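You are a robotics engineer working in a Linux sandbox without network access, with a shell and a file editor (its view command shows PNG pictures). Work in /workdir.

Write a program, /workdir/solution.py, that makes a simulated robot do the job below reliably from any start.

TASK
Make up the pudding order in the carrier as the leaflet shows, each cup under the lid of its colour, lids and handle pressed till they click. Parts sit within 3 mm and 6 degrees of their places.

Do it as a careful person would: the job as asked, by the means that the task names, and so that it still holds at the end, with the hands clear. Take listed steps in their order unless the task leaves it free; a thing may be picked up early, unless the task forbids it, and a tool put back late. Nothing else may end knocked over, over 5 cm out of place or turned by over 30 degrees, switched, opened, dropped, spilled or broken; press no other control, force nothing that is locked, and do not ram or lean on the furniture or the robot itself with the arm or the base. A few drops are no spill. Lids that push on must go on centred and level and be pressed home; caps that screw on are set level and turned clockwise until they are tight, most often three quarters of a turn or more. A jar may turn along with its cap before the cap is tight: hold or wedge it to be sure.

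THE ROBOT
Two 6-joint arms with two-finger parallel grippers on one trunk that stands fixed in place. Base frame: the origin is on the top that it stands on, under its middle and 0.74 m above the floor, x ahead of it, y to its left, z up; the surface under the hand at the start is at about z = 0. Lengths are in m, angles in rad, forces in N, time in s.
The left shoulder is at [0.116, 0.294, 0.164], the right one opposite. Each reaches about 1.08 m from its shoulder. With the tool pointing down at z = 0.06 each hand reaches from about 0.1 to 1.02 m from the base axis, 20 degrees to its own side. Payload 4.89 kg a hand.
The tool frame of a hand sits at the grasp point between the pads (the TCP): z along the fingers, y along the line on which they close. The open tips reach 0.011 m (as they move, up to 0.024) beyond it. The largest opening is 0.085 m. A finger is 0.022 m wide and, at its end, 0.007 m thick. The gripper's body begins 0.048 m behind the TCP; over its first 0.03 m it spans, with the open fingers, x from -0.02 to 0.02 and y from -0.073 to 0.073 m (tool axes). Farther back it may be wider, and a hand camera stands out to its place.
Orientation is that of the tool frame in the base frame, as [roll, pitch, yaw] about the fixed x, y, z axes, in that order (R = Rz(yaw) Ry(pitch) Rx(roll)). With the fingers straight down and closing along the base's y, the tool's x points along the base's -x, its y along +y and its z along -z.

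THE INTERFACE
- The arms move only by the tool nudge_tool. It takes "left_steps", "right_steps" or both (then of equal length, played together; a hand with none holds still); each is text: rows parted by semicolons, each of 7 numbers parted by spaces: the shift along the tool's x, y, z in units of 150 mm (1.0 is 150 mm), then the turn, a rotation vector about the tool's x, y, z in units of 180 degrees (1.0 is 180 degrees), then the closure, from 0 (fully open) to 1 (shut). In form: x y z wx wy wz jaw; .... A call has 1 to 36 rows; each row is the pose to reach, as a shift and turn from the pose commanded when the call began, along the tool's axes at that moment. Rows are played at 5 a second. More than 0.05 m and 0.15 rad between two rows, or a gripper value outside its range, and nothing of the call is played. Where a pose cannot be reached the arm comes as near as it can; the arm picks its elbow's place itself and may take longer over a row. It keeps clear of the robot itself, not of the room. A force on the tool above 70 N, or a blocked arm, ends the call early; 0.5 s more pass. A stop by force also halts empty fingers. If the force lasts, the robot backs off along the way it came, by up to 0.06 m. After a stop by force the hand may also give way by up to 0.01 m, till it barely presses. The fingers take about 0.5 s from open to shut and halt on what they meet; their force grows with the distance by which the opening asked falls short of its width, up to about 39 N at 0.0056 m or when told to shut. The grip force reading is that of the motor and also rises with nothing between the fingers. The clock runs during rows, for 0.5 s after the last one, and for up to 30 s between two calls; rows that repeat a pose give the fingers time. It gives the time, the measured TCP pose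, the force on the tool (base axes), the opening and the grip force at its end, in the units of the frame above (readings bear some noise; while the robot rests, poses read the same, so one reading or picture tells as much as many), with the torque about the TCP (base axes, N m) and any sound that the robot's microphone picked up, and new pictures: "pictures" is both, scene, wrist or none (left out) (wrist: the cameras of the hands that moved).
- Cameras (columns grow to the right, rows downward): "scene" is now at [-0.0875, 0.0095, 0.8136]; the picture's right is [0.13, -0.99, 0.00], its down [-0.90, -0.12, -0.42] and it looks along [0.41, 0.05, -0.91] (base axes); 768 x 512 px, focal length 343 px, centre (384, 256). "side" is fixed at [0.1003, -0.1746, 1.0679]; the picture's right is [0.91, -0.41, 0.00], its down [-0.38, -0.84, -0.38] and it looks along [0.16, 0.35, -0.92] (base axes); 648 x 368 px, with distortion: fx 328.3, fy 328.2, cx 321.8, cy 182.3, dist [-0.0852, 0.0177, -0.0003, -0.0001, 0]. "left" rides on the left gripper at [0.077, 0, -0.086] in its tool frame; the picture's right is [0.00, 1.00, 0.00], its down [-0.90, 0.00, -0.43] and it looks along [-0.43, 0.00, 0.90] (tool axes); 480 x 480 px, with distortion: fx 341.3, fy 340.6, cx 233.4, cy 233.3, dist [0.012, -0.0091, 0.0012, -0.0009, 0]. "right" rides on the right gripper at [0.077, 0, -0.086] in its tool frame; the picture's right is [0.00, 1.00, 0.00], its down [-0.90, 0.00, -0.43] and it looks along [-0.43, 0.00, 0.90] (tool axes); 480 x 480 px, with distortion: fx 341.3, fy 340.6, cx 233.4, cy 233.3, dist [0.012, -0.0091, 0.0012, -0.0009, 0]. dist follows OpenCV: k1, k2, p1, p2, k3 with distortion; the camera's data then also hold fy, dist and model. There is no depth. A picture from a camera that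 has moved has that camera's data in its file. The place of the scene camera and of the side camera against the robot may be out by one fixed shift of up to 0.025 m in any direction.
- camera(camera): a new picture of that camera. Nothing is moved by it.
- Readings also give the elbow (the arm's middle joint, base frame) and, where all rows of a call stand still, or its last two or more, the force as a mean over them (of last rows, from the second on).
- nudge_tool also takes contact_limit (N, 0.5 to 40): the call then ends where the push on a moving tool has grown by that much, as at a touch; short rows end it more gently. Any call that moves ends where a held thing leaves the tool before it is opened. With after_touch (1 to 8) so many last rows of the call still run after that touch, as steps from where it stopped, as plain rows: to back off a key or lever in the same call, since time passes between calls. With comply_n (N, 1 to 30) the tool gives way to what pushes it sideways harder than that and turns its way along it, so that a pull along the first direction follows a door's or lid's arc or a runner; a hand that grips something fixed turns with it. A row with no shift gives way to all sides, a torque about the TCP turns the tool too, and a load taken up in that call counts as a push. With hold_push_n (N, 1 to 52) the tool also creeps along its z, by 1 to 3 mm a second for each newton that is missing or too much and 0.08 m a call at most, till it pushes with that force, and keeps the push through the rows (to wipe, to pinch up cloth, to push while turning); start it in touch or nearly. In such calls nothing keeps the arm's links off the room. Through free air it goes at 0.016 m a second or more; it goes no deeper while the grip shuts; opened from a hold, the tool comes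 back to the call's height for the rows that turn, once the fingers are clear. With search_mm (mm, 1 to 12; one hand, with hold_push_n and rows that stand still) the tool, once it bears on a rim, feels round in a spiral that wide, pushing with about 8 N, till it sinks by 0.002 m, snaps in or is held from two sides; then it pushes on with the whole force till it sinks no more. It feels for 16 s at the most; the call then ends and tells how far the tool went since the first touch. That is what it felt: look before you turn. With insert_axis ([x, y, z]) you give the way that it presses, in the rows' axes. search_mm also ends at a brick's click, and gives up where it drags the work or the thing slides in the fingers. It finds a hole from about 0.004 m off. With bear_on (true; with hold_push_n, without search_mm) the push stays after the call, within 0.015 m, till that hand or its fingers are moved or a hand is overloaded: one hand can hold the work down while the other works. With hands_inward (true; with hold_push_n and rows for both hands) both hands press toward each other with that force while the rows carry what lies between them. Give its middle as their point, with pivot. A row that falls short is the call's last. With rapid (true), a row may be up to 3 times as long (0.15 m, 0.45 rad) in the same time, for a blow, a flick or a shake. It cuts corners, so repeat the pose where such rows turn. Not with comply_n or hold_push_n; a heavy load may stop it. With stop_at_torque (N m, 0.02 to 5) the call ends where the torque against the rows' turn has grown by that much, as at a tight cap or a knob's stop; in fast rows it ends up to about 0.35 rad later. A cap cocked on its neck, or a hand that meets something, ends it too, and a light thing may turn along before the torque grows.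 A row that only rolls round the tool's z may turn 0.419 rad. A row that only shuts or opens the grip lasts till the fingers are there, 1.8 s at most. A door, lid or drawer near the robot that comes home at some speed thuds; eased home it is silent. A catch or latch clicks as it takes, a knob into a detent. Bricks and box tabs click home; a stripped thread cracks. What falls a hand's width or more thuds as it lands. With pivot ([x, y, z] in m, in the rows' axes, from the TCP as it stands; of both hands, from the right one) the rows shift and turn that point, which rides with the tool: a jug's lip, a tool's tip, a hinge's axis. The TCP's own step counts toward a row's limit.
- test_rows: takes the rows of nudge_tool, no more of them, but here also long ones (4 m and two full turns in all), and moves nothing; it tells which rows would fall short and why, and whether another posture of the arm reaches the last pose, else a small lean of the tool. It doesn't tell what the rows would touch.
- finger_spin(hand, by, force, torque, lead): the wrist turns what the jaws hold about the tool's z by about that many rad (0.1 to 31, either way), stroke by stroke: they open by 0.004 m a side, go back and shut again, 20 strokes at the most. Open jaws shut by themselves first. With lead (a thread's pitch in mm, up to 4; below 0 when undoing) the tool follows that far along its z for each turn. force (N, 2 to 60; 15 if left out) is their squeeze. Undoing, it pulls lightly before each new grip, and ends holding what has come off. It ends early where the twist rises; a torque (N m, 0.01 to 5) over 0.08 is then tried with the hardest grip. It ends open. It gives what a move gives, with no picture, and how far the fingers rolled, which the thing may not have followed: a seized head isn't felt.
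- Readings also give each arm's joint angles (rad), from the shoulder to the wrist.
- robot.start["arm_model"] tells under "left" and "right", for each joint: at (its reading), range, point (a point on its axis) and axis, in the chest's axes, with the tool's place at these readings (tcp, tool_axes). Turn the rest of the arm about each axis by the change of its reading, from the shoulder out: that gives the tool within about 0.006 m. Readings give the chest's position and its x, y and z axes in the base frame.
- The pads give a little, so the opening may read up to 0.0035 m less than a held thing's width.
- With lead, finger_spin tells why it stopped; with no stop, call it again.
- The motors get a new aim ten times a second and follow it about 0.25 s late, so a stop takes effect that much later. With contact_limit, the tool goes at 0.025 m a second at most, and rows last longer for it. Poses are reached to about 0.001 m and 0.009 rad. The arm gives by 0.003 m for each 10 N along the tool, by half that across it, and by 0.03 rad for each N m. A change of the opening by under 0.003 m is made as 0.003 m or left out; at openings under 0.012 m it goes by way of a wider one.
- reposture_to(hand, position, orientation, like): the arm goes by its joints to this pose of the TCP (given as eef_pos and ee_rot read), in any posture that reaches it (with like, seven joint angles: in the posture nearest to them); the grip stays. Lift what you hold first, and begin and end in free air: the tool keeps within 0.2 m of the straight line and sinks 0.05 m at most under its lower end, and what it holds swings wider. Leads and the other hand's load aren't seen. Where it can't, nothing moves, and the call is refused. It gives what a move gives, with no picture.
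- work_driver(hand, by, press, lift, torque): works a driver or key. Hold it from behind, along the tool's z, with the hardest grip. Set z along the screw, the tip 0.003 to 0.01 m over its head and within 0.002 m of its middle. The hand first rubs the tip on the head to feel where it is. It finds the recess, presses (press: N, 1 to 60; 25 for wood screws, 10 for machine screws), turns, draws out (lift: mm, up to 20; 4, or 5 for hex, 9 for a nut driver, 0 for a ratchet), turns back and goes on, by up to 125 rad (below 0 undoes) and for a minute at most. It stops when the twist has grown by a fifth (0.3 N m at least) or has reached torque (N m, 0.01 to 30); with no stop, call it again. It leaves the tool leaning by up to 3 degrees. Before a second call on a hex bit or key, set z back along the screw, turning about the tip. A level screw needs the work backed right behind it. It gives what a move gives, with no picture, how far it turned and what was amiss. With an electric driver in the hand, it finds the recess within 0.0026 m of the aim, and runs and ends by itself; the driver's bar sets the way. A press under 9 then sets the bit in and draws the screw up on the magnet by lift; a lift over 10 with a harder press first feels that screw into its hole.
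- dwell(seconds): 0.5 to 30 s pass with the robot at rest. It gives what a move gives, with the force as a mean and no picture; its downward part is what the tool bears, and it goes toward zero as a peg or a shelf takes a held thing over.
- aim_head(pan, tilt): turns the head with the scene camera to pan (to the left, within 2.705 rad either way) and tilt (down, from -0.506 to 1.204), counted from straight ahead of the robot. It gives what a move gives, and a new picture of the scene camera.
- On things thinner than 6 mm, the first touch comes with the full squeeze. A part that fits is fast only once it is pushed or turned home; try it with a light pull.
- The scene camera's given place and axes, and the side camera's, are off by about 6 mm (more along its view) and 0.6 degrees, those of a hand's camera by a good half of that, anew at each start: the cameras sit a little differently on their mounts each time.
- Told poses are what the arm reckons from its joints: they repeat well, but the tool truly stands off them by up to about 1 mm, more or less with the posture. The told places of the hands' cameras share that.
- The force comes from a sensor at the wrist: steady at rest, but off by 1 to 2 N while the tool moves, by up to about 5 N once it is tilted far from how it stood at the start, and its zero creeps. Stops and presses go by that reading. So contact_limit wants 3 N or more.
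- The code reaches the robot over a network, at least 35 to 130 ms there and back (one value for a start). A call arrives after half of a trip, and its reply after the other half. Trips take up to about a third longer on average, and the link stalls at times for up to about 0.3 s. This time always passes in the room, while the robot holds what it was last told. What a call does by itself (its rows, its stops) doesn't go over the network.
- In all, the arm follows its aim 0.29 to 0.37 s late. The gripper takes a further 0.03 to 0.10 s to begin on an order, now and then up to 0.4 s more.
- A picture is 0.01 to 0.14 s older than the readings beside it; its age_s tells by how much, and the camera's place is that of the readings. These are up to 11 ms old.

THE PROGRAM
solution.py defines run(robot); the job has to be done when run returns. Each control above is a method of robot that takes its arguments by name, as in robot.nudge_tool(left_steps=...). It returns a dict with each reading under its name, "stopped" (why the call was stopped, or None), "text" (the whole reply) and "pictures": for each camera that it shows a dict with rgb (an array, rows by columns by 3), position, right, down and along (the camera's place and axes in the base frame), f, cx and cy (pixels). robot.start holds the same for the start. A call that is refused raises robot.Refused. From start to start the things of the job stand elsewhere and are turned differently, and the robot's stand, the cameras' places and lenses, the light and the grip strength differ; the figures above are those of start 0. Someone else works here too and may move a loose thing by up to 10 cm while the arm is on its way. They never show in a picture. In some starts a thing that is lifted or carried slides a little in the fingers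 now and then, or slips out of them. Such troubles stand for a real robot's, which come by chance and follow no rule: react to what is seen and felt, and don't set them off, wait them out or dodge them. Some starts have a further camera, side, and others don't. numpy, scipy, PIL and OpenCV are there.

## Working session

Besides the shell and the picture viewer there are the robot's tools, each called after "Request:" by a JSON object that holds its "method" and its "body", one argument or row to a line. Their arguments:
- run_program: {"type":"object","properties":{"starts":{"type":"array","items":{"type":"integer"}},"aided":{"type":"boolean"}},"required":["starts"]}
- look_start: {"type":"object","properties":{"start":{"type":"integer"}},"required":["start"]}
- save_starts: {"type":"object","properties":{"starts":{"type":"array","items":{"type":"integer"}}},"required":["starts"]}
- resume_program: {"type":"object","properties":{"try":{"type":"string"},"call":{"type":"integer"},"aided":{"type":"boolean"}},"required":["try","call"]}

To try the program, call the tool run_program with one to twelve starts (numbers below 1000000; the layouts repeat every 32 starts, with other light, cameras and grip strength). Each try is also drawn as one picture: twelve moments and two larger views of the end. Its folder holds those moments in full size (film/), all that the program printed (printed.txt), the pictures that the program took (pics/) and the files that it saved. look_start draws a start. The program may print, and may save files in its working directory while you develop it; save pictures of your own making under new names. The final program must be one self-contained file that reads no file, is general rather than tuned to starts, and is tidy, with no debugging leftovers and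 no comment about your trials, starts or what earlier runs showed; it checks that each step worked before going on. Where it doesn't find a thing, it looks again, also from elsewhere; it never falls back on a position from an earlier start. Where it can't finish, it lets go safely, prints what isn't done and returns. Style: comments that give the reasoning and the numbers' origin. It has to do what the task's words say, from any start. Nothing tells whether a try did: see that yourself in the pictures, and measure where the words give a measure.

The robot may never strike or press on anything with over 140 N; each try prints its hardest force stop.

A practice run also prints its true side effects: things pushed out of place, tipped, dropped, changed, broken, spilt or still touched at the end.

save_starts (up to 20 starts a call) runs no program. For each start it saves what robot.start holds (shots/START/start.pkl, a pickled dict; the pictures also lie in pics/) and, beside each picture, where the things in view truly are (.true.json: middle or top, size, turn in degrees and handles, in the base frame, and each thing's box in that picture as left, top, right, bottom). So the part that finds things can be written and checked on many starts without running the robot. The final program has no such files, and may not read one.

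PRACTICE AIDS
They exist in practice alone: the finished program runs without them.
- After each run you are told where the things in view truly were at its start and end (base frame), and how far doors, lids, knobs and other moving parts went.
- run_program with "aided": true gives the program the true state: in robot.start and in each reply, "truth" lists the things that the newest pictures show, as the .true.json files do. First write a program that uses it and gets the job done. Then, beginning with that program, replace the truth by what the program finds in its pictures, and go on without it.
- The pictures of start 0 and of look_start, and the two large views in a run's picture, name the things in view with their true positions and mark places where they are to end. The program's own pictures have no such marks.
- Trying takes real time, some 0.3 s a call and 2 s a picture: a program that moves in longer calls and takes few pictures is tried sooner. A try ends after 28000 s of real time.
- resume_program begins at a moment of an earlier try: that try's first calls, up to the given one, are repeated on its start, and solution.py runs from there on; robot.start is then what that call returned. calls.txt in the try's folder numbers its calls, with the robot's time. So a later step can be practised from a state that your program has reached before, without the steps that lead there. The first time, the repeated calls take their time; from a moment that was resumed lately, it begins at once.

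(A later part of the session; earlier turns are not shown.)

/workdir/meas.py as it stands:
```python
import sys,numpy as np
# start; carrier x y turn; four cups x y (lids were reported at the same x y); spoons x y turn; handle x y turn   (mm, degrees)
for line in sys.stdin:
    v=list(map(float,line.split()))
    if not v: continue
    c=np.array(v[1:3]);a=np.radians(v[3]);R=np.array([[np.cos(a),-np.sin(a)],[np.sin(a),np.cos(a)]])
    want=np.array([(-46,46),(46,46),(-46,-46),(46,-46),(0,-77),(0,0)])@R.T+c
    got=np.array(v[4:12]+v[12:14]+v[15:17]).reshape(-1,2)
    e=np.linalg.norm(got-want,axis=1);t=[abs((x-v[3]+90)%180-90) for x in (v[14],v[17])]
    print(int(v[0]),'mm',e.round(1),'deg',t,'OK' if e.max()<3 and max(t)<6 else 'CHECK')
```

Request:
{"method": "run_program", "body": {
  "starts": [232,233,234,235,236,237,238,239,240,241]
}}

```text
start 232: the program ran to its end; ended at 672 s after 335 calls; force stops 0; side effects: none; picture: runs/022_start232/film.png
truly, at the start (base frame, m): cup carrier middle [0.323, 0.101, 0.015], turned 83.0 degrees; mango pudding cup middle [0.42, 0.289, 0.03], turned -150.0 degrees; matcha pudding cup middle [0.323, 0.282, 0.03], turned -11.0 degrees; berry pudding cup middle [0.226, 0.294, 0.03], turned -144.0 degrees; cocoa pudding cup middle [0.203, 0.405, 0.03], turned 4.0 degrees; spoon pack middle [0.268, 0.472, 0.044], turned -128.0 degrees; yellow pudding lid middle [0.363, -0.182, 0.008], turned 95.0 degrees; green pudding lid middle [0.217, -0.104, 0.008], turned 141.0 degrees; pink pudding lid middle [0.476, -0.142, 0.008], turned 174.0 degrees; brown pudding lid middle [0.405, -0.053, 0.008], turned 89.0 degrees; carrier handle middle [0.454, -0.302, 0.011], turned -68.0 degrees; order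 leaflet middle [0.612, 0.164, 0.133], turned -86.0 degrees; handle holder middle [0.31, -0.265, 0.01], turned 90.0 degrees
truly, at the end (base frame, m): cup carrier middle [0.323, 0.101, 0.015], turned 83.0 degrees; mango pudding cup middle [0.272, 0.06, 0.034], turned 88.0 degrees; matcha pudding cup middle [0.283, 0.152, 0.034], turned 61.0 degrees; berry pudding cup middle [0.363, 0.049, 0.034], turned 107.0 degrees; cocoa pudding cup middle [0.374, 0.142, 0.034], turned -115.0 degrees; spoon pack middle [0.399, 0.092, 0.048], turned 84.0 degrees; yellow pudding lid middle [0.272, 0.06, 0.068], turned -74.0 degrees; green pudding lid middle [0.283, 0.152, 0.068], turned -149.0 degrees; pink pudding lid middle [0.363, 0.049, 0.068], turned 111.0 degrees; brown pudding lid middle [0.374, 0.142, 0.068], turned 85.0 degrees; carrier handle middle [0.323, 0.101, 0.064], turned -97.0 degrees
The order is made up.

start 233: the program ran to its end; ended at 712 s after 358 calls; force stops 0; side effects: none; picture: runs/022_start233/film.png
truly, at the start (base frame, m): cup carrier middle [0.216, 0.006, 0.015], turned -85.0 degrees; mango pudding cup middle [0.405, 0.471, 0.03], turned -84.0 degrees; matcha pudding cup middle [0.438, 0.383, 0.03], turned -4.0 degrees; berry pudding cup middle [0.384, 0.262, 0.03], turned 157.0 degrees; cocoa pudding cup middle [0.208, 0.181, 0.03], turned 70.0 degrees; spoon pack middle [0.187, 0.342, 0.044], turned -87.0 degrees; yellow pudding lid middle [0.385, -0.132, 0.008], turned 177.0 degrees; green pudding lid middle [0.176, -0.162, 0.008], turned -25.0 degrees; pink pudding lid middle [0.287, -0.168, 0.008], turned -170.0 degrees; brown pudding lid middle [0.476, -0.267, 0.008], turned -34.0 degrees; carrier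 handle middle [0.3, -0.462, 0.012], turned -10.0 degrees; order leaflet middle [0.619, 0.057, 0.133], turned -91.0 degrees
truly, at the end (base frame, m): cup carrier middle [0.217, 0.005, 0.015], turned -85.0 degrees; mango pudding cup middle [0.258, 0.055, 0.034], turned -74.0 degrees; matcha pudding cup middle [0.267, -0.037, 0.034], turned -59.0 degrees; berry pudding cup middle [0.166, 0.045, 0.034], turned -43.0 degrees; cocoa pudding cup middle [0.176, -0.046, 0.034], turned -90.0 degrees; spoon pack middle [0.139, -0.003, 0.048], turned -84.0 degrees; yellow pudding lid middle [0.258, 0.055, 0.068], turned -158.0 degrees; green pudding lid middle [0.267, -0.037, 0.068], turned -3.0 degrees; pink pudding lid middle [0.166, 0.045, 0.068], turned -67.0 degrees; brown pudding lid middle [0.176, -0.046, 0.068], turned 172.0 degrees; carrier handle middle [0.217, 0.005, 0.064], turned -84.0 degrees
Trying again: the green cup is not where it was.
The order is made up.

start 234: the program ran to its end; ended at 607 s after 308 calls; force stops 0; side effects: none; picture: runs/022_start234/film.png
truly, at the start (base frame, m): cup carrier middle [0.212, -0.041, 0.015], turned 12.0 degrees; mango pudding cup middle [0.37, 0.397, 0.03], turned -7.0 degrees; matcha pudding cup middle [0.286, 0.127, 0.03], turned -73.0 degrees; berry pudding cup middle [0.086, 0.238, 0.03], turned 38.0 degrees; cocoa pudding cup middle [0.45, 0.096, 0.03], turned 27.0 degrees; spoon pack middle [0.385, 0.274, 0.044], turned -88.0 degrees; yellow pudding lid middle [0.291, -0.342, 0.008], turned 176.0 degrees; green pudding lid middle [0.127, -0.255, 0.008], turned -18.0 degrees; pink pudding lid middle [0.412, -0.158, 0.008], turned -115.0 degrees; brown pudding lid middle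 [0.389, -0.025, 0.008], turned 13.0 degrees; carrier handle middle [0.393, -0.284, 0.011], turned 180.0 degrees; order leaflet middle [0.626, -0.129, 0.133], turned -96.0 degrees; handle holder middle [0.31, -0.465, 0.01], turned 90.0 degrees
truly, at the end (base frame, m): cup carrier middle [0.212, -0.042, 0.015], turned 12.0 degrees; mango pudding cup middle [0.157, -0.006, 0.034], turned 130.0 degrees; matcha pudding cup middle [0.248, 0.013, 0.034], turned -78.0 degrees; berry pudding cup middle [0.176, -0.097, 0.034], turned -152.0 degrees; cocoa pudding cup middle [0.266, -0.077, 0.034], turned 5.0 degrees; spoon pack middle [0.226, -0.117, 0.048], turned -169.0 degrees; yellow pudding lid middle [0.157, -0.006, 0.068], turned 41.0 degrees; green pudding lid middle [0.248, 0.013, 0.068], turned 96.0 degrees; pink pudding lid middle [0.176, -0.097, 0.068], turned 178.0 degrees; brown pudding lid middle [0.266, -0.077, 0.068], turned 3.0 degrees; carrier handle middle [0.212, -0.042, 0.064], turned 12.0 degrees
The order is made up.

start 235: the program ran to its end; ended at 670 s after 355 calls; force stops 0; side effects: none; picture: runs/022_start235/film.png
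truly, at the start (base frame, m): cup carrier middle [0.283, 0.136, 0.015], turned -93.0 degrees; mango pudding cup middle [0.239, 0.463, 0.03], turned 150.0 degrees; matcha pudding cup middle [0.425, 0.398, 0.03], turned -70.0 degrees; berry pudding cup middle [0.439, 0.283, 0.03], turned 7.0 degrees; cocoa pudding cup middle [0.291, 0.331, 0.03], turned 42.0 degrees; spoon pack middle [0.308, 0.513, 0.044], turned -111.0 degrees; yellow pudding lid middle [0.453, -0.061, 0.008], turned 122.0 degrees; green pudding lid middle [0.259, -0.074, 0.008], turned -86.0 degrees; pink pudding lid middle [0.085, -0.165, 0.008], turned 140.0 degrees; brown pudding lid middle [0.35, -0.104, 0.008], turned 82.0 degrees; carrier handle middle [0.196, -0.324, 0.011], turned -106.0 degrees; order leaflet middle [0.621, 0.232, 0.133], turned -85.0 degrees; handle holder middle [0.31, -0.265, 0.01], turned 90.0 degrees
truly, at the end (base frame, m): cup carrier middle [0.282, 0.135, 0.015], turned -93.0 degrees; mango pudding cup middle [0.33, 0.178, 0.034], turned 69.0 degrees; matcha pudding cup middle [0.325, 0.087, 0.034], turned -130.0 degrees; berry pudding cup middle [0.238, 0.184, 0.034], turned 119.0 degrees; cocoa pudding cup middle [0.233, 0.092, 0.034], turned -178.0 degrees; spoon pack middle [0.205, 0.138, 0.048], turned 87.0 degrees; yellow pudding lid middle [0.33, 0.178, 0.068], turned 144.0 degrees; green pudding lid middle [0.325, 0.087, 0.068], turned -88.0 degrees; pink pudding lid middle [0.238, 0.184, 0.068], turned -24.0 degrees; brown pudding lid middle [0.233, 0.092, 0.068], turned -12.0 degrees; carrier handle middle [0.282, 0.135, 0.064], turned -92.0 degrees
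Trying again: the green lid is not where it was.
The order is made up.

start 236: the program ran to its end; ended at 589 s after 313 calls; force stops 0; side effects: none; picture: runs/022_start236/film.png
truly, at the start (base frame, m): cup carrier middle [0.321, 0.02, 0.015], turned -85.0 degrees; mango pudding cup middle [0.145, 0.218, 0.03], turned 50.0 degrees; matcha pudding cup middle [0.39, 0.352, 0.03], turned -158.0 degrees; berry pudding cup middle [0.382, 0.194, 0.03], turned -9.0 degrees; cocoa pudding cup middle [0.377, 0.479, 0.03], turned -115.0 degrees; spoon pack middle [0.332, 0.284, 0.044], turned -99.0 degrees; yellow pudding lid middle [0.429, -0.28, 0.008], turned -63.0 degrees; green pudding lid middle [0.205, -0.155, 0.008], turned -16.0 degrees; pink pudding lid middle [0.138, -0.295, 0.008], turned -34.0 degrees; brown pudding lid middle [0.389, -0.164, 0.008], turned 70.0 degrees; carrier handle middle [0.254, -0.391, 0.011], turned 21.0 degrees; order leaflet middle [0.627, -0.011, 0.133], turned -92.0 degrees; handle holder middle [0.31, -0.365, 0.01], turned 90.0 degrees
truly, at the end (base frame, m): cup carrier middle [0.321, 0.019, 0.015], turned -85.0 degrees; mango pudding cup middle [0.363, 0.07, 0.034], turned 34.0 degrees; matcha pudding cup middle [0.371, -0.022, 0.034], turned 152.0 degrees; berry pudding cup middle [0.271, 0.06, 0.034], turned 70.0 degrees; cocoa pudding cup middle [0.279, -0.031, 0.034], turned 77.0 degrees; spoon pack middle [0.244, 0.012, 0.048], turned 95.0 degrees; yellow pudding lid middle [0.363, 0.07, 0.068], turned -12.0 degrees; green pudding lid middle [0.371, -0.022, 0.068], turned 11.0 degrees; pink pudding lid middle [0.271, 0.06, 0.068], turned -139.0 degrees; brown pudding lid middle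 [0.279, -0.031, 0.068], turned -16.0 degrees; carrier handle middle [0.321, 0.019, 0.064], turned 95.0 degrees
The order is made up.

start 237: the program ran to its end; ended at 629 s after 329 calls; force stops 0; side effects: none; picture: runs/022_start237/film.png
truly, at the start (base frame, m): cup carrier middle [0.315, 0.01, 0.015], turned -90.0 degrees; mango pudding cup middle [0.282, 0.206, 0.03], turned -149.0 degrees; matcha pudding cup middle [0.426, 0.162, 0.03], turned -159.0 degrees; berry pudding cup middle [0.148, 0.1, 0.03], turned -83.0 degrees; cocoa pudding cup middle [0.066, 0.22, 0.03], turned 149.0 degrees; spoon pack middle [0.181, 0.316, 0.044], turned -129.0 degrees; yellow pudding lid middle [0.374, -0.229, 0.008], turned 92.0 degrees; green pudding lid middle [0.38, -0.135, 0.008], turned -83.0 degrees; pink pudding lid middle [0.315, -0.464, 0.008], turned -70.0 degrees; brown pudding lid middle [0.23, -0.189, 0.008], turned -87.0 degrees; carrier handle middle [0.46, -0.407, 0.011], turned -95.0 degrees; order leaflet middle [0.624, -0.092, 0.133], turned -87.0 degrees; handle holder middle [0.31, -0.365, 0.01], turned 90.0 degrees
truly, at the end (base frame, m): cup carrier middle [0.315, 0.01, 0.015], turned -90.0 degrees; mango pudding cup middle [0.361, 0.057, 0.034], turned -167.0 degrees; matcha pudding cup middle [0.36, -0.035, 0.034], turned 180.0 degrees; berry pudding cup middle [0.269, 0.057, 0.034], turned -39.0 degrees; cocoa pudding cup middle [0.27, -0.036, 0.034], turned -88.0 degrees; spoon pack middle [0.238, 0.011, 0.048], turned -90.0 degrees; yellow pudding lid middle [0.361, 0.057, 0.068], turned 124.0 degrees; green pudding lid middle [0.36, -0.035, 0.068], turned -79.0 degrees; pink pudding lid middle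 [0.269, 0.057, 0.068], turned 87.0 degrees; brown pudding lid middle [0.27, -0.036, 0.068], turned -150.0 degrees; carrier handle middle [0.315, 0.01, 0.064], turned -90.0 degrees
The order is made up.

start 238: the program ran to its end; ended at 605 s after 313 calls; force stops 0; side effects: none; picture: runs/022_start238/film.png
truly, at the start (base frame, m): cup carrier middle [0.316, 0.119, 0.015], turned -92.0 degrees; mango pudding cup middle [0.252, 0.269, 0.03], turned 0.0 degrees; matcha pudding cup middle [0.457, 0.303, 0.03], turned -163.0 degrees; berry pudding cup middle [0.36, 0.292, 0.03], turned -70.0 degrees; cocoa pudding cup middle [0.317, 0.408, 0.03], turned -76.0 degrees; spoon pack middle [0.267, 0.346, 0.044], turned -90.0 degrees; yellow pudding lid middle [0.327, -0.159, 0.008], turned -17.0 degrees; green pudding lid middle [0.115, 0.028, 0.008], turned -109.0 degrees; pink pudding lid middle [0.133, -0.188, 0.008], turned 99.0 degrees; brown pudding lid middle [0.443, -0.073, 0.008], turned -101.0 degrees; carrier handle middle [0.175, -0.353, 0.011], turned 173.0 degrees; order leaflet middle [0.611, 0.046, 0.133], turned -90.0 degrees; handle holder middle [0.31, -0.265, 0.01], turned 90.0 degrees
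truly, at the end (base frame, m): cup carrier middle [0.317, 0.118, 0.015], turned -91.0 degrees; mango pudding cup middle [0.364, 0.162, 0.034], turned -24.0 degrees; matcha pudding cup middle [0.362, 0.071, 0.034], turned 150.0 degrees; berry pudding cup middle [0.272, 0.165, 0.034], turned 49.0 degrees; cocoa pudding cup middle [0.27, 0.072, 0.034], turned 73.0 degrees; spoon pack middle [0.239, 0.119, 0.048], turned -91.0 degrees; yellow pudding lid middle [0.364, 0.162, 0.068], turned -3.0 degrees; green pudding lid middle [0.362, 0.071, 0.068], turned 148.0 degrees; pink pudding lid middle [0.272, 0.165, 0.068], turned -65.0 degrees; brown pudding lid middle [0.27, 0.072, 0.068], turned 157.0 degrees; carrier handle middle [0.317, 0.118, 0.064], turned -91.0 degrees
The order is made up.

start 239: the program ran to its end; ended at 698 s after 357 calls; force stops 0; side effects: none; picture: runs/022_start239/film.png
truly, at the start (base frame, m): cup carrier middle [0.286, 0.033, 0.015], turned 15.0 degrees; mango pudding cup middle [0.202, 0.44, 0.03], turned 20.0 degrees; matcha pudding cup middle [0.172, 0.282, 0.03], turned -174.0 degrees; berry pudding cup middle [0.26, 0.213, 0.03], turned -17.0 degrees; cocoa pudding cup middle [0.406, 0.329, 0.03], turned 158.0 degrees; spoon pack middle [0.333, 0.346, 0.044], turned -81.0 degrees; yellow pudding lid middle [0.439, -0.227, 0.008], turned 160.0 degrees; green pudding lid middle [0.111, 0.012, 0.008], turned 19.0 degrees; pink pudding lid middle [0.065, -0.17, 0.008], turned -107.0 degrees; brown pudding lid middle [0.286, -0.147, 0.008], turned 23.0 degrees; carrier handle middle [0.318, -0.437, 0.011], turned -139.0 degrees; order leaflet middle [0.581, 0.06, 0.133], turned -86.0 degrees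; handle holder middle [0.26, -0.365, 0.01], turned 90.0 degrees
truly, at the end (base frame, m): cup carrier middle [0.287, 0.033, 0.015], turned 15.0 degrees; mango pudding cup middle [0.231, 0.065, 0.034], turned 176.0 degrees; matcha pudding cup middle [0.32, 0.089, 0.034], turned 171.0 degrees; berry pudding cup middle [0.255, -0.024, 0.034], turned 174.0 degrees; cocoa pudding cup middle [0.343, 0.0, 0.034], turned 126.0 degrees; spoon pack middle [0.307, -0.042, 0.048], turned -166.0 degrees; yellow pudding lid middle [0.231, 0.065, 0.068], turned -68.0 degrees; green pudding lid middle [0.32, 0.089, 0.068], turned 8.0 degrees; pink pudding lid middle [0.255, -0.024, 0.068], turned -131.0 degrees; brown pudding lid middle [0.343, 0.0, 0.068], turned 50.0 degrees; carrier handle middle [0.287, 0.033, 0.064], turned 15.0 degrees
Trying again: the right arm fell short of a pose.
Trying again: the right arm fell short of a pose.
The order is made up.

start 240: the program ran to its end; ended at 659 s after 356 calls; force stops 0; side effects: none; picture: runs/022_start240/film.png
truly, at the start (base frame, m): cup carrier middle [0.347, 0.077, 0.015], turned -80.0 degrees; mango pudding cup middle [0.418, 0.256, 0.03], turned -128.0 degrees; matcha pudding cup middle [0.321, 0.56, 0.03], turned -46.0 degrees; berry pudding cup middle [0.207, 0.27, 0.03], turned -50.0 degrees; cocoa pudding cup middle [0.317, 0.362, 0.03], turned -7.0 degrees; spoon pack middle [0.309, 0.461, 0.044], turned -100.0 degrees; yellow pudding lid middle [0.359, -0.22, 0.008], turned 177.0 degrees; green pudding lid middle [0.156, 0.069, 0.008], turned -172.0 degrees; pink pudding lid middle [0.42, -0.363, 0.008], turned 142.0 degrees; brown pudding lid middle [0.255, -0.114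, 0.008], turned -37.0 degrees; carrier handle middle [0.037, -0.136, 0.011], turned -83.0 degrees; order leaflet middle [0.637, 0.101, 0.133], turned -98.0 degrees; handle holder middle [0.31, -0.315, 0.01], turned 90.0 degrees
truly, at the end (base frame, m): cup carrier middle [0.348, 0.077, 0.015], turned -80.0 degrees; mango pudding cup middle [0.385, 0.131, 0.034], turned -84.0 degrees; matcha pudding cup middle [0.401, 0.04, 0.034], turned -132.0 degrees; berry pudding cup middle [0.294, 0.115, 0.034], turned 13.0 degrees; cocoa pudding cup middle [0.311, 0.024, 0.034], turned 176.0 degrees; spoon pack middle [0.272, 0.065, 0.048], turned 100.0 degrees; yellow pudding lid middle [0.385, 0.131, 0.068], turned -147.0 degrees; green pudding lid middle [0.401, 0.04, 0.068], turned -152.0 degrees; pink pudding lid middle [0.294, 0.115, 0.068], turned -76.0 degrees; brown pudding lid middle [0.311, 0.024, 0.068], turned -113.0 degrees; carrier handle middle [0.348, 0.077, 0.064], turned 100.0 degrees
The order is made up.

start 241: the program ran to its end; ended at 853 s after 418 calls; force stops 0; side effects: none; picture: runs/022_start241/film.png
truly, at the start (base frame, m): cup carrier middle [0.396, -0.013, 0.015], turned 86.0 degrees; mango pudding cup middle [0.222, 0.185, 0.03], turned 59.0 degrees; matcha pudding cup middle [0.467, 0.275, 0.03], turned -106.0 degrees; berry pudding cup middle [0.325, 0.184, 0.03], turned 98.0 degrees; cocoa pudding cup middle [0.206, 0.36, 0.03], turned -66.0 degrees; spoon pack middle [0.178, 0.259, 0.044], turned -89.0 degrees; yellow pudding lid middle [0.441, -0.214, 0.008], turned -35.0 degrees; green pudding lid middle [0.167, -0.099, 0.008], turned 166.0 degrees; pink pudding lid middle [0.266, -0.213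, 0.008], turned -160.0 degrees; brown pudding lid middle [0.187, 0.059, 0.008], turned -17.0 degrees; carrier handle middle [0.189, -0.253, 0.013], turned 115.0 degrees; order leaflet middle [0.633, 0.0, 0.133], turned -97.0 degrees; handle holder middle [0.31, -0.365, 0.01], turned 90.0 degrees
truly, at the end (base frame, m): cup carrier middle [0.397, -0.012, 0.015], turned 86.0 degrees; mango pudding cup middle [0.348, -0.054, 0.034], turned -135.0 degrees; matcha pudding cup middle [0.355, 0.038, 0.034], turned 10.0 degrees; berry pudding cup middle [0.439, -0.062, 0.034], turned 109.0 degrees; cocoa pudding cup middle [0.447, 0.031, 0.034], turned -145.0 degrees; spoon pack middle [0.473, -0.018, 0.048], turned -94.0 degrees; yellow pudding lid middle [0.348, -0.054, 0.068], turned -170.0 degrees; green pudding lid middle [0.355, 0.038, 0.068], turned -124.0 degrees; pink pudding lid middle [0.439, -0.062, 0.068], turned 126.0 degrees; brown pudding lid middle [0.447, 0.031, 0.068], turned -35.0 degrees; carrier handle middle [0.397, -0.012, 0.064], turned 85.0 degrees
Trying again: the green cup slipped out of the left hand.
Trying again: the pink cup is not where it was.
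Trying again: the handle slipped out of the left hand.
The order is made up.
```

```bash
cd /workdir && md5sum solution.py old/solution_final_c7b.py && python3 meas.py <<'E'
232 323 101 83 272 60 283 152 363 49 374 142 399 92 84 323 101 -97
233 217 5 -85 258 55 267 -37 166 45 176 -46 139 -3 -84 217 5 -84
234 212 -42 12 157 -6 248 13 176 -97 266 -77 226 -117 -169 212 -42 12
235 282 135 -93 330 178 325 87 238 184 233 92 205 138 87 282 135 -92
236 321 19 -85 363 70 371 -22 271 60 279 -31 244 12 95 321 19 95
237 315 10 -90 361 57 360 -35 269 57 270 -36 238 11 -90 315 10 -90
238 317 118 -91 364 162 362 71 272 165 270 72 239 119 -91 317 118 -91
239 287 33 15 231 65 320 89 255 -24 343 0 307 -42 -166 287 33 15
240 348 77 -80 385 131 401 40 294 115 311 24 272 65 100 348 77 100
241 397 -12 86 348 -54 355 38 439 -62 447 31 473 -18 -94 397 -12 85
E
```

```text
5be5910c74959903608ed6ec4b9a19b6  solution.py
5be5910c74959903608ed6ec4b9a19b6  old/solution_final_c7b.py
232 mm [1.  0.3 0.7 1.  0.6 0. ] deg [1.0, 0.0] OK
233 mm [0.8 0.2 2.2 1.4 1.8 0. ] deg [1.0, 1.0] OK
234 mm [0.7 0.7 0.7 0.7 2.  0. ] deg [1.0, 0.0] OK
235 mm [0.6 0.6 0.8 0.8 1.  0. ] deg [0.0, 1.0] OK
236 mm [1.2 0.8 0.8 0.2 0.4 0. ] deg [0.0, 0.0] OK
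237 mm [1.  1.4 1.  1.  1.  0. ] deg [0.0, 0.0] OK
238 mm [1.2 0.3 0.3 0.8 1.1 0. ] deg [0.0, 0.0] OK
239 mm [0.6 0.6 0.8 0.6 0.6 0. ] deg [1.0, 0.0] OK
240 mm [0.8 0.4 1.  0.4 1.4 0. ] deg [0.0, 0.0] OK
241 mm [0.7 1.1 1.1 1.  1.  0. ] deg [0.0, 1.0] OK
```

Request:
{"method": "run_program", "body": {
  "starts": [242,243,244,245,246,247,248,249,250,251]
}}

```text
start 242: the program ran to its end; ended at 940 s after 517 calls; force stops 0; side effects: none; picture: runs/023_start242/film.png
truly, at the start (base frame, m): cup carrier middle [0.297, 0.144, 0.015], turned 93.0 degrees; mango pudding cup middle [0.496, 0.445, 0.03], turned -131.0 degrees; matcha pudding cup middle [0.231, 0.301, 0.03], turned 62.0 degrees; berry pudding cup middle [0.341, 0.363, 0.03], turned -143.0 degrees; cocoa pudding cup middle [0.457, 0.312, 0.03], turned -180.0 degrees; spoon pack middle [0.395, 0.479, 0.044], turned -98.0 degrees; yellow pudding lid middle [0.456, -0.12, 0.008], turned 81.0 degrees; green pudding lid middle [0.356, -0.081, 0.008], turned 84.0 degrees; pink pudding lid middle [0.113, 0.031, 0.008], turned -61.0 degrees; brown pudding lid middle [0.196, -0.07, 0.008], turned 94.0 degrees; carrier handle middle [0.305, -0.362, 0.011], turned 67.0 degrees; order leaflet middle [0.646, 0.024, 0.133], turned -85.0 degrees; handle holder middle [0.31, -0.265, 0.01], turned 90.0 degrees
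truly, at the end (base frame, m): cup carrier middle [0.295, 0.144, 0.015], turned 94.0 degrees; mango pudding cup middle [0.252, 0.096, 0.034], turned 98.0 degrees; matcha pudding cup middle [0.246, 0.187, 0.034], turned 124.0 degrees; berry pudding cup middle [0.344, 0.102, 0.034], turned 122.0 degrees; cocoa pudding cup middle [0.337, 0.194, 0.034], turned -172.0 degrees; spoon pack middle [0.372, 0.15, 0.048], turned -86.0 degrees; yellow pudding lid middle [0.252, 0.096, 0.068], turned -87.0 degrees; green pudding lid middle [0.246, 0.187, 0.068], turned -180.0 degrees; pink pudding lid middle [0.344, 0.102, 0.068], turned -162.0 degrees; brown pudding lid middle [0.337, 0.194, 0.068], turned 178.0 degrees; carrier handle middle [0.295, 0.144, 0.064], turned 94.0 degrees
Trying again: the spoon pack does not go in.
The order is made up.

start 243: the program ran to its end; ended at 650 s after 338 calls; force stops 0; side effects: none; picture: runs/023_start243/film.png
truly, at the start (base frame, m): cup carrier middle [0.331, -0.002, 0.015], turned 9.0 degrees; mango pudding cup middle [0.121, 0.071, 0.03], turned 165.0 degrees; matcha pudding cup middle [0.224, 0.393, 0.03], turned 80.0 degrees; berry pudding cup middle [0.432, 0.198, 0.03], turned -18.0 degrees; cocoa pudding cup middle [0.266, 0.175, 0.03], turned -87.0 degrees; spoon pack middle [0.313, 0.305, 0.044], turned -109.0 degrees; green pudding lid middle [0.273, -0.186, 0.008], turned 85.0 degrees; pink pudding lid middle [0.095, -0.132, 0.008], turned -174.0 degrees; brown pudding lid middle [0.421, -0.253, 0.008], turned 28.0 degrees; carrier handle middle [0.474, -0.428, 0.011], turned 139.0 degrees; order leaflet middle [0.644, -0.052, 0.133], turned -96.0 degrees; handle holder middle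 [0.31, -0.365, 0.01], turned 90.0 degrees
truly, at the end (base frame, m): cup carrier middle [0.331, -0.003, 0.015], turned 9.0 degrees; mango pudding cup middle [0.278, 0.036, 0.034], turned -161.0 degrees; matcha pudding cup middle [0.368, 0.05, 0.034], turned 26.0 degrees; berry pudding cup middle [0.293, -0.056, 0.034], turned -113.0 degrees; cocoa pudding cup middle [0.383, -0.04, 0.034], turned -95.0 degrees; spoon pack middle [0.343, -0.078, 0.048], turned -170.0 degrees; yellow pudding lid middle [0.278, 0.036, 0.068], turned -78.0 degrees; green pudding lid middle [0.368, 0.05, 0.068], turned 123.0 degrees; pink pudding lid middle [0.293, -0.056, 0.068], turned 164.0 degrees; brown pudding lid middle [0.383, -0.04, 0.068], turned -13.0 degrees; carrier handle middle [0.331, -0.003, 0.064], turned 9.0 degrees
Trying again: the pink cup is not where it was.
The order is made up.

start 244: the program ran to its end; ended at 682 s after 332 calls; force stops 0; side effects: none; picture: runs/023_start244/film.png
truly, at the start (base frame, m): cup carrier middle [0.337, 0.042, 0.015], turned -88.0 degrees; mango pudding cup middle [0.13, 0.14, 0.03], turned -49.0 degrees; matcha pudding cup middle [0.248, 0.204, 0.03], turned -175.0 degrees; berry pudding cup middle [0.502, 0.357, 0.03], turned 38.0 degrees; cocoa pudding cup middle [0.138, 0.005, 0.03], turned -93.0 degrees; spoon pack middle [0.269, 0.405, 0.044], turned -104.0 degrees; yellow pudding lid middle [0.311, -0.262, 0.008], turned -87.0 degrees; green pudding lid middle [0.092, -0.132, 0.008], turned -135.0 degrees; pink pudding lid middle [0.148, -0.305, 0.008], turned 51.0 degrees; brown pudding lid middle [0.267, -0.148, 0.008], turned -161.0 degrees; carrier handle middle [0.489,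 -0.324, 0.012], turned 78.0 degrees; order leaflet middle [0.595, 0.026, 0.133], turned -77.0 degrees; handle holder middle [0.422, -0.34, 0.01], turned 113.0 degrees
truly, at the end (base frame, m): cup carrier middle [0.337, 0.042, 0.015], turned -88.0 degrees; mango pudding cup middle [0.381, 0.089, 0.034], turned -71.0 degrees; matcha pudding cup middle [0.384, -0.002, 0.034], turned 96.0 degrees; berry pudding cup middle [0.289, 0.086, 0.034], turned -167.0 degrees; cocoa pudding cup middle [0.292, -0.007, 0.034], turned 178.0 degrees; spoon pack middle [0.26, 0.038, 0.048], turned 92.0 degrees; yellow pudding lid middle [0.381, 0.089, 0.068], turned -45.0 degrees; green pudding lid middle [0.384, -0.002, 0.068], turned -85.0 degrees; pink pudding lid middle [0.289, 0.086, 0.068], turned -86.0 degrees; brown pudding lid middle [0.292, -0.007, 0.068], turned 127.0 degrees; carrier handle middle [0.337, 0.042, 0.064], turned -88.0 degrees
Trying again: the pink cup is not where it was.
The order is made up.

start 245: the program ran to its end; ended at 644 s after 319 calls; force stops 0; side effects: none; picture: runs/023_start245/film.png
truly, at the start (base frame, m): cup carrier middle [0.287, 0.163, 0.015], turned 5.0 degrees; mango pudding cup middle [0.342, 0.471, 0.03], turned 2.0 degrees; matcha pudding cup middle [0.32, 0.363, 0.03], turned 97.0 degrees; berry pudding cup middle [0.065, 0.124, 0.03], turned 38.0 degrees; cocoa pudding cup middle [0.423, 0.391, 0.03], turned -23.0 degrees; spoon pack middle [0.243, 0.372, 0.044], turned -60.0 degrees; yellow pudding lid middle [0.37, -0.199, 0.008], turned 41.0 degrees; green pudding lid middle [0.05, -0.107, 0.008], turned 8.0 degrees; pink pudding lid middle [0.217, -0.089, 0.008], turned -64.0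 degrees; brown pudding lid middle [0.362, 0.006, 0.008], turned 163.0 degrees; carrier handle middle [0.225, -0.377, 0.011], turned 142.0 degrees; order leaflet middle [0.555, 0.042, 0.133], turned -94.0 degrees; handle holder middle [0.26, -0.265, 0.01], turned 90.0 degrees
truly, at the end (base frame, m): cup carrier middle [0.288, 0.163, 0.015], turned 5.0 degrees; mango pudding cup middle [0.238, 0.206, 0.034], turned 87.0 degrees; matcha pudding cup middle [0.329, 0.213, 0.034], turned 106.0 degrees; berry pudding cup middle [0.246, 0.113, 0.034], turned -9.0 degrees; cocoa pudding cup middle [0.337, 0.122, 0.034], turned -79.0 degrees; spoon pack middle [0.293, 0.087, 0.048], turned -175.0 degrees; yellow pudding lid middle [0.238, 0.206, 0.068], turned 154.0 degrees; green pudding lid middle [0.329, 0.213, 0.068], turned -8.0 degrees; pink pudding lid middle [0.246, 0.113, 0.068], turned -117.0 degrees; brown pudding lid middle [0.337, 0.122, 0.068], turned 161.0 degrees; carrier handle middle [0.288, 0.163, 0.064], turned 5.0 degrees
The order is made up.

start 246: the program ran to its end; ended at 725 s after 378 calls; force stops 0; side effects: none; picture: runs/023_start246/film.png
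truly, at the start (base frame, m): cup carrier middle [0.275, -0.059, 0.015], turned -169.0 degrees; mango pudding cup middle [0.346, 0.114, 0.03], turned 164.0 degrees; matcha pudding cup middle [0.317, 0.457, 0.03], turned -131.0 degrees; berry pudding cup middle [0.043, 0.227, 0.03], turned -67.0 degrees; cocoa pudding cup middle [0.401, 0.232, 0.03], turned -139.0 degrees; spoon pack middle [0.261, 0.328, 0.044], turned -73.0 degrees; yellow pudding lid middle [0.254, -0.269, 0.008], turned -90.0 degrees; green pudding lid middle [0.459, 0.076, 0.008], turned -86.0 degrees; pink pudding lid middle [0.443, -0.169, 0.008], turned 18.0 degrees; brown pudding lid middle [0.423, -0.319, 0.008], turned -48.0 degrees; carrier handle middle [0.233, -0.407, 0.011], turned 65.0 degrees; order leaflet middle [0.618, 0.022, 0.133], turned -88.0 degrees; handle holder middle [0.31, -0.365, 0.01], turned 90.0 degrees
truly, at the end (base frame, m): cup carrier middle [0.276, -0.059, 0.015], turned -169.0 degrees; mango pudding cup middle [0.33, -0.095, 0.034], turned 144.0 degrees; matcha pudding cup middle [0.24, -0.114, 0.034], turned 92.0 degrees; berry pudding cup middle [0.312, -0.004, 0.034], turned -91.0 degrees; cocoa pudding cup middle [0.221, -0.022, 0.034], turned 23.0 degrees; spoon pack middle [0.26, 0.015, 0.048], turned -169.0 degrees; yellow pudding lid middle [0.33, -0.095, 0.068], turned -76.0 degrees; green pudding lid middle [0.24, -0.114, 0.068], turned 106.0 degrees; pink pudding lid middle [0.312, -0.004, 0.068], turned 60.0 degrees; brown pudding lid middle [0.221, -0.022, 0.068], turned 90.0 degrees; carrier handle middle [0.276, -0.059, 0.064], turned -168.0 degrees; handle holder middle [0.31, -0.365, 0.01], turned 90.0 degrees
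Trying again: the green lid slipped out of the left hand.
Trying again: the left arm fell short of a pose.
Trying again: the left arm fell short of a pose.
Trying again: the left arm fell short of a pose.
Trying again: the left arm fell short of a pose.
Trying again: the left arm fell short of a pose.
Trying again: the left arm fell short of a pose.
Trying again: the left arm fell short of a pose.
Trying again: the left arm fell short of a pose.
Stopping: no more tries are left for the carrier.
The order is made up.

start 247: the program ran to its end; ended at 829 s after 390 calls; force stops 0; side effects: none; picture: runs/023_start247/film.png
truly, at the start (base frame, m): cup carrier middle [0.293, 0.091, 0.015], turned -87.0 degrees; mango pudding cup middle [0.46, 0.222, 0.03], turned 91.0 degrees; matcha pudding cup middle [0.363, 0.308, 0.03], turned -17.0 degrees; berry pudding cup middle [0.426, 0.556, 0.03], turned -76.0 degrees; cocoa pudding cup middle [0.217, 0.39, 0.03], turned -82.0 degrees; spoon pack middle [0.288, 0.52, 0.044], turned -88.0 degrees; yellow pudding lid middle [0.507, -0.061, 0.008], turned 95.0 degrees; green pudding lid middle [0.329, -0.082, 0.008], turned 169.0 degrees; pink pudding lid middle [0.176, -0.124, 0.008], turned 149.0 degrees; brown pudding lid middle [0.115, -0.259, 0.008], turned 170.0 degrees; carrier handle middle [0.397, -0.252, 0.011], turned 36.0 degrees; order leaflet middle [0.64, 0.217, 0.133], turned -89.0 degrees; handle holder middle [0.31, -0.265, 0.01], turned 90.0 degrees
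truly, at the end (base frame, m): cup carrier middle [0.295, 0.09, 0.015], turned -87.0 degrees; mango pudding cup middle [0.339, 0.139, 0.034], turned 129.0 degrees; matcha pudding cup middle [0.343, 0.047, 0.034], turned -39.0 degrees; berry pudding cup middle [0.246, 0.135, 0.034], turned -3.0 degrees; cocoa pudding cup middle [0.251, 0.043, 0.034], turned -5.0 degrees; spoon pack middle [0.218, 0.087, 0.048], turned 93.0 degrees; yellow pudding lid middle [0.339, 0.139, 0.068], turned 118.0 degrees; green pudding lid middle [0.343, 0.047, 0.068], turned 178.0 degrees; pink pudding lid middle [0.246, 0.135, 0.068], turned -136.0 degrees; brown pudding lid middle [0.251, 0.043, 0.068], turned 106.0 degrees; carrier handle middle [0.295, 0.09, 0.064], turned -87.0 degrees
Trying again: the green cup slipped out of the left hand.
Trying again: the pink cup was not gripped properly.
The order is made up.

start 248: the program ran to its end; ended at 586 s after 316 calls; force stops 0; side effects: none; picture: runs/023_start248/film.png
truly, at the start (base frame, m): cup carrier middle [0.25, 0.08, 0.015], turned 1.0 degrees; mango pudding cup middle [0.122, -0.069, 0.03], turned 81.0 degrees; matcha pudding cup middle [0.044, 0.26, 0.03], turned -104.0 degrees; berry pudding cup middle [0.462, 0.335, 0.03], turned 163.0 degrees; cocoa pudding cup middle [0.23, 0.264, 0.03], turned 95.0 degrees; spoon pack middle [0.339, 0.304, 0.044], turned -89.0 degrees; yellow pudding lid middle [0.414, -0.01, 0.008], turned -72.0 degrees; green pudding lid middle [0.318, -0.2, 0.008], turned -89.0 degrees; pink pudding lid middle [0.019, -0.194, 0.008], turned 79.0 degrees; brown pudding lid middle [0.292, -0.099, 0.008], turned -87.0 degrees; carrier handle middle [0.358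, -0.308, 0.011], turned -67.0 degrees; order leaflet middle [0.587, -0.022, 0.133], turned -95.0 degrees; handle holder middle [0.26, -0.315, 0.01], turned 90.0 degrees
truly, at the end (base frame, m): cup carrier middle [0.25, 0.08, 0.015], turned 1.0 degrees; mango pudding cup middle [0.203, 0.126, 0.034], turned 101.0 degrees; matcha pudding cup middle [0.296, 0.126, 0.034], turned -133.0 degrees; berry pudding cup middle [0.205, 0.033, 0.034], turned 31.0 degrees; cocoa pudding cup middle [0.297, 0.035, 0.034], turned -10.0 degrees; spoon pack middle [0.252, 0.004, 0.048], turned -180.0 degrees; yellow pudding lid middle [0.203, 0.126, 0.068], turned 7.0 degrees; green pudding lid middle [0.296, 0.126, 0.068], turned -58.0 degrees; pink pudding lid middle [0.205, 0.033, 0.068], turned 39.0 degrees; brown pudding lid middle [0.297, 0.035, 0.068], turned -77.0 degrees; carrier handle middle [0.25, 0.08, 0.064], turned -179.0 degrees
The order is made up.

start 249: the program ran to its end; ended at 626 s after 299 calls; force stops 0; side effects: none; picture: runs/023_start249/film.png
truly, at the start (base frame, m): cup carrier middle [0.249, 0.132, 0.015], turned 31.0 degrees; mango pudding cup middle [0.397, 0.481, 0.03], turned -30.0 degrees; matcha pudding cup middle [0.228, 0.45, 0.03], turned 33.0 degrees; berry pudding cup middle [0.372, 0.347, 0.03], turned 70.0 degrees; cocoa pudding cup middle [0.226, 0.334, 0.03], turned -19.0 degrees; spoon pack middle [0.304, 0.443, 0.044], turned -78.0 degrees; yellow pudding lid middle [0.092, -0.173, 0.008], turned -128.0 degrees; green pudding lid middle [0.25, -0.069, 0.008], turned 176.0 degrees; pink pudding lid middle [0.321, -0.369, 0.008], turned 168.0 degrees; brown pudding lid middle [0.393, -0.1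, 0.008], turned 106.0 degrees; carrier handle middle [0.458, -0.202, 0.011], turned 93.0 degrees; red tape gun middle [0.264, 1.074, 0.029], turned 10.0 degrees; order label middle [0.495, 1.13, 0.075], turned -90.0 degrees; order leaflet middle [0.598, 0.148, 0.133], turned -104.0 degrees; handle holder middle [0.31, -0.265, 0.01], turned 90.0 degrees
truly, at the end (base frame, m): cup carrier middle [0.25, 0.133, 0.015], turned 31.0 degrees; mango pudding cup middle [0.186, 0.149, 0.034], turned 112.0 degrees; matcha pudding cup middle [0.265, 0.196, 0.034], turned -58.0 degrees; berry pudding cup middle [0.234, 0.069, 0.034], turned -34.0 degrees; cocoa pudding cup middle [0.313, 0.117, 0.034], turned -85.0 degrees; spoon pack middle [0.289, 0.067, 0.048], turned -149.0 degrees; yellow pudding lid middle [0.186, 0.149, 0.068], turned 130.0 degrees; green pudding lid middle [0.265, 0.196, 0.068], turned -167.0 degrees; pink pudding lid middle [0.234, 0.069, 0.068], turned 119.0 degrees; brown pudding lid middle [0.313, 0.117, 0.068], turned 128.0 degrees; carrier handle middle [0.25, 0.133, 0.064], turned 31.0 degrees
The order is made up.

start 250: the program ran to its end; ended at 586 s after 306 calls; force stops 0; side effects: none; picture: runs/023_start250/film.png
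truly, at the start (base frame, m): cup carrier middle [0.35, -0.123, 0.015], turned -90.0 degrees; mango pudding cup middle [0.128, 0.136, 0.03], turned 86.0 degrees; matcha pudding cup middle [0.33, 0.114, 0.03], turned 166.0 degrees; berry pudding cup middle [0.24, 0.088, 0.03], turned -98.0 degrees; cocoa pudding cup middle [0.258, 0.36, 0.03], turned -69.0 degrees; spoon pack middle [0.377, 0.197, 0.044], turned -120.0 degrees; yellow pudding lid middle [0.386, -0.369, 0.008], turned -72.0 degrees; green pudding lid middle [0.135, -0.139, 0.008], turned 173.0 degrees; pink pudding lid middle [0.275, -0.337, 0.008], turned 30.0 degrees; brown pudding lid middle [0.151, -0.031, 0.008], turned -142.0 degrees; carrier handle middle [0.344, -0.552, 0.011], turned 27.0 degrees; order leaflet middle [0.631, 0.002, 0.133], turned -93.0 degrees; handle holder middle [0.31, -0.465, 0.01], turned 90.0 degrees
truly, at the end (base frame, m): cup carrier middle [0.351, -0.124, 0.015], turned -90.0 degrees; mango pudding cup middle [0.397, -0.077, 0.034], turned 46.0 degrees; matcha pudding cup middle [0.397, -0.169, 0.034], turned 79.0 degrees; berry pudding cup middle [0.304, -0.077, 0.034], turned -28.0 degrees; cocoa pudding cup middle [0.306, -0.17, 0.034], turned 88.0 degrees; spoon pack middle [0.275, -0.125, 0.048], turned 90.0 degrees; yellow pudding lid middle [0.397, -0.077, 0.068], turned -27.0 degrees; green pudding lid middle [0.397, -0.169, 0.068], turned -166.0 degrees; pink pudding lid middle [0.304, -0.077, 0.068], turned -112.0 degrees; brown pudding lid middle [0.306, -0.17, 0.068], turned 155.0 degrees; carrier handle middle [0.351, -0.124, 0.064], turned -90.0 degrees
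The order is made up.

start 251: the program ran to its end; ended at 748 s after 344 calls; force stops 0; side effects: none; picture: runs/023_start251/film.png
truly, at the start (base frame, m): cup carrier middle [0.254, 0.004, 0.015], turned -94.0 degrees; mango pudding cup middle [0.362, 0.463, 0.03], turned -140.0 degrees; matcha pudding cup middle [0.243, 0.164, 0.03], turned 95.0 degrees; berry pudding cup middle [0.432, 0.12, 0.03], turned 83.0 degrees; cocoa pudding cup middle [0.171, 0.259, 0.03], turned 2.0 degrees; spoon pack middle [0.245, 0.365, 0.044], turned -109.0 degrees; yellow pudding lid middle [0.174, -0.205, 0.008], turned 29.0 degrees; green pudding lid middle [0.395, -0.157, 0.008], turned -67.0 degrees; pink pudding lid middle [0.056, -0.267, 0.008], turned -132.0 degrees; brown pudding lid middle [0.478, -0.305, 0.008], turned -159.0 degrees; carrier handle middle [0.287, -0.422, 0.011], turned 132.0 degrees; order leaflet middle [0.603, -0.017, 0.133], turned -88.0 degrees; handle holder middle [0.26, -0.365, 0.01], turned 90.0 degrees
truly, at the end (base frame, m): cup carrier middle [0.254, 0.004, 0.015], turned -94.0 degrees; mango pudding cup middle [0.304, 0.046, 0.034], turned -155.0 degrees; matcha pudding cup middle [0.297, -0.046, 0.034], turned 1.0 degrees; berry pudding cup middle [0.212, 0.054, 0.034], turned 150.0 degrees; cocoa pudding cup middle [0.205, -0.038, 0.034], turned 138.0 degrees; spoon pack middle [0.178, 0.009, 0.048], turned -94.0 degrees; yellow pudding lid middle [0.304, 0.046, 0.068], turned 119.0 degrees; green pudding lid middle [0.297, -0.046, 0.068], turned -121.0 degrees; pink pudding lid middle [0.212, 0.054, 0.068], turned 83.0 degrees; brown pudding lid middle [0.205, -0.038, 0.068], turned 54.0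 degrees; carrier handle middle [0.254, 0.004, 0.064], turned 86.0 degrees
Trying again: the spoon pack is not where it was.
The order is made up.
```

```bash
cd /workdir && python3 meas.py <<'E'
242 295 144 94 252 96 246 187 344 102 337 194 372 150 -86 295 144 94
243 331 -3 9 278 36 368 50 293 -56 383 -40 343 -78 -170 331 -3 9
244 337 42 -88 381 89 384 -2 289 86 292 -7 260 38 92 337 42 -88
245 288 163 5 238 206 329 213 246 113 337 122 293 87 -175 288 163 5
246 276 -59 -169 330 -95 240 -114 312 -4 221 -22 260 15 -169 276 -59 -168
247 295 90 -87 339 139 343 47 246 135 251 43 218 87 93 295 90 -87
248 250 80 1 203 126 296 126 205 33 297 35 252 4 -180 250 80 -179
249 250 133 31 186 149 265 196 234 69 313 117 289 67 -149 250 133 31
250 351 -124 -90 397 -77 397 -169 304 -77 306 -170 275 -125 90 351 -124 -90
251 254 4 -94 304 46 297 -46 212 54 205 -38 178 9 -94 254 4 86
E
ls runs/023_start246; tail -32 runs/023_start246/calls.txt | cut -c1-260
```

```text
242 mm [1.1 0.3 0.7 1.1 0.7 0. ] deg [0.0, 0.0] OK
243 mm [0.8 1.3 0.4 1.4 1.1 0. ] deg [1.0, 0.0] OK
244 mm [0.7 0.7 0.6 1.6 1.3 0. ] deg [0.0, 0.0] OK
245 mm [1.2 0.8 0.2 1.2 1.9 0. ] deg [0.0, 0.0] OK
246 mm [0.4 1.1 1.1 1.2 2.1 0. ] deg [0.0, 1.0] OK
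247 mm [0.8 0.6 1.6 1.4 1.  0. ] deg [0.0, 0.0] OK
248 mm [0.8 1.1 0.3 0.3 1.2 0. ] deg [1.0, 0.0] OK
249 mm [0.9 0.7 0.9 0.3 0.7 0. ] deg [0.0, 0.0] OK
250 mm [1.  1.  1.4 1.  1.4 0. ] deg [0.0, 0.0] OK
251 mm [1.1 1.  1.1 0.7 0.9 0. ] deg [0.0, 0.0] OK
calls.txt
film
film.png
pics
printed.txt
solution.py
347 667.4 s camera
348 669.4 s nudge_tool
349 670.5 s nudge_tool
350 670.5 s camera
351 672.2 s nudge_tool
352 673.3 s nudge_tool
353 678.4 s nudge_tool
354 679.7 s nudge_tool
355 681.0 s nudge_tool
356 682.3 s nudge_tool
357 683.6 s nudge_tool
358 684.9 s nudge_tool
359 686.1 s nudge_tool
360 687.6 s nudge_tool
361 689.5 s nudge_tool
362 689.5 s camera
363 696.1 s nudge_tool
364 702.0 s nudge_tool
365 702.1 s camera
366 708.0 s nudge_tool
367 713.5 s nudge_tool
368 715.8 s nudge_tool
369 715.9 s camera
370 717.1 s nudge_tool
371 718.1 s nudge_tool
372 719.0 s nudge_tool
373 720.0 s nudge_tool
374 720.9 s nudge_tool
375 721.8 s nudge_tool
376 722.8 s nudge_tool
377 723.7 s nudge_tool
378 724.7 s nudge_tool
```

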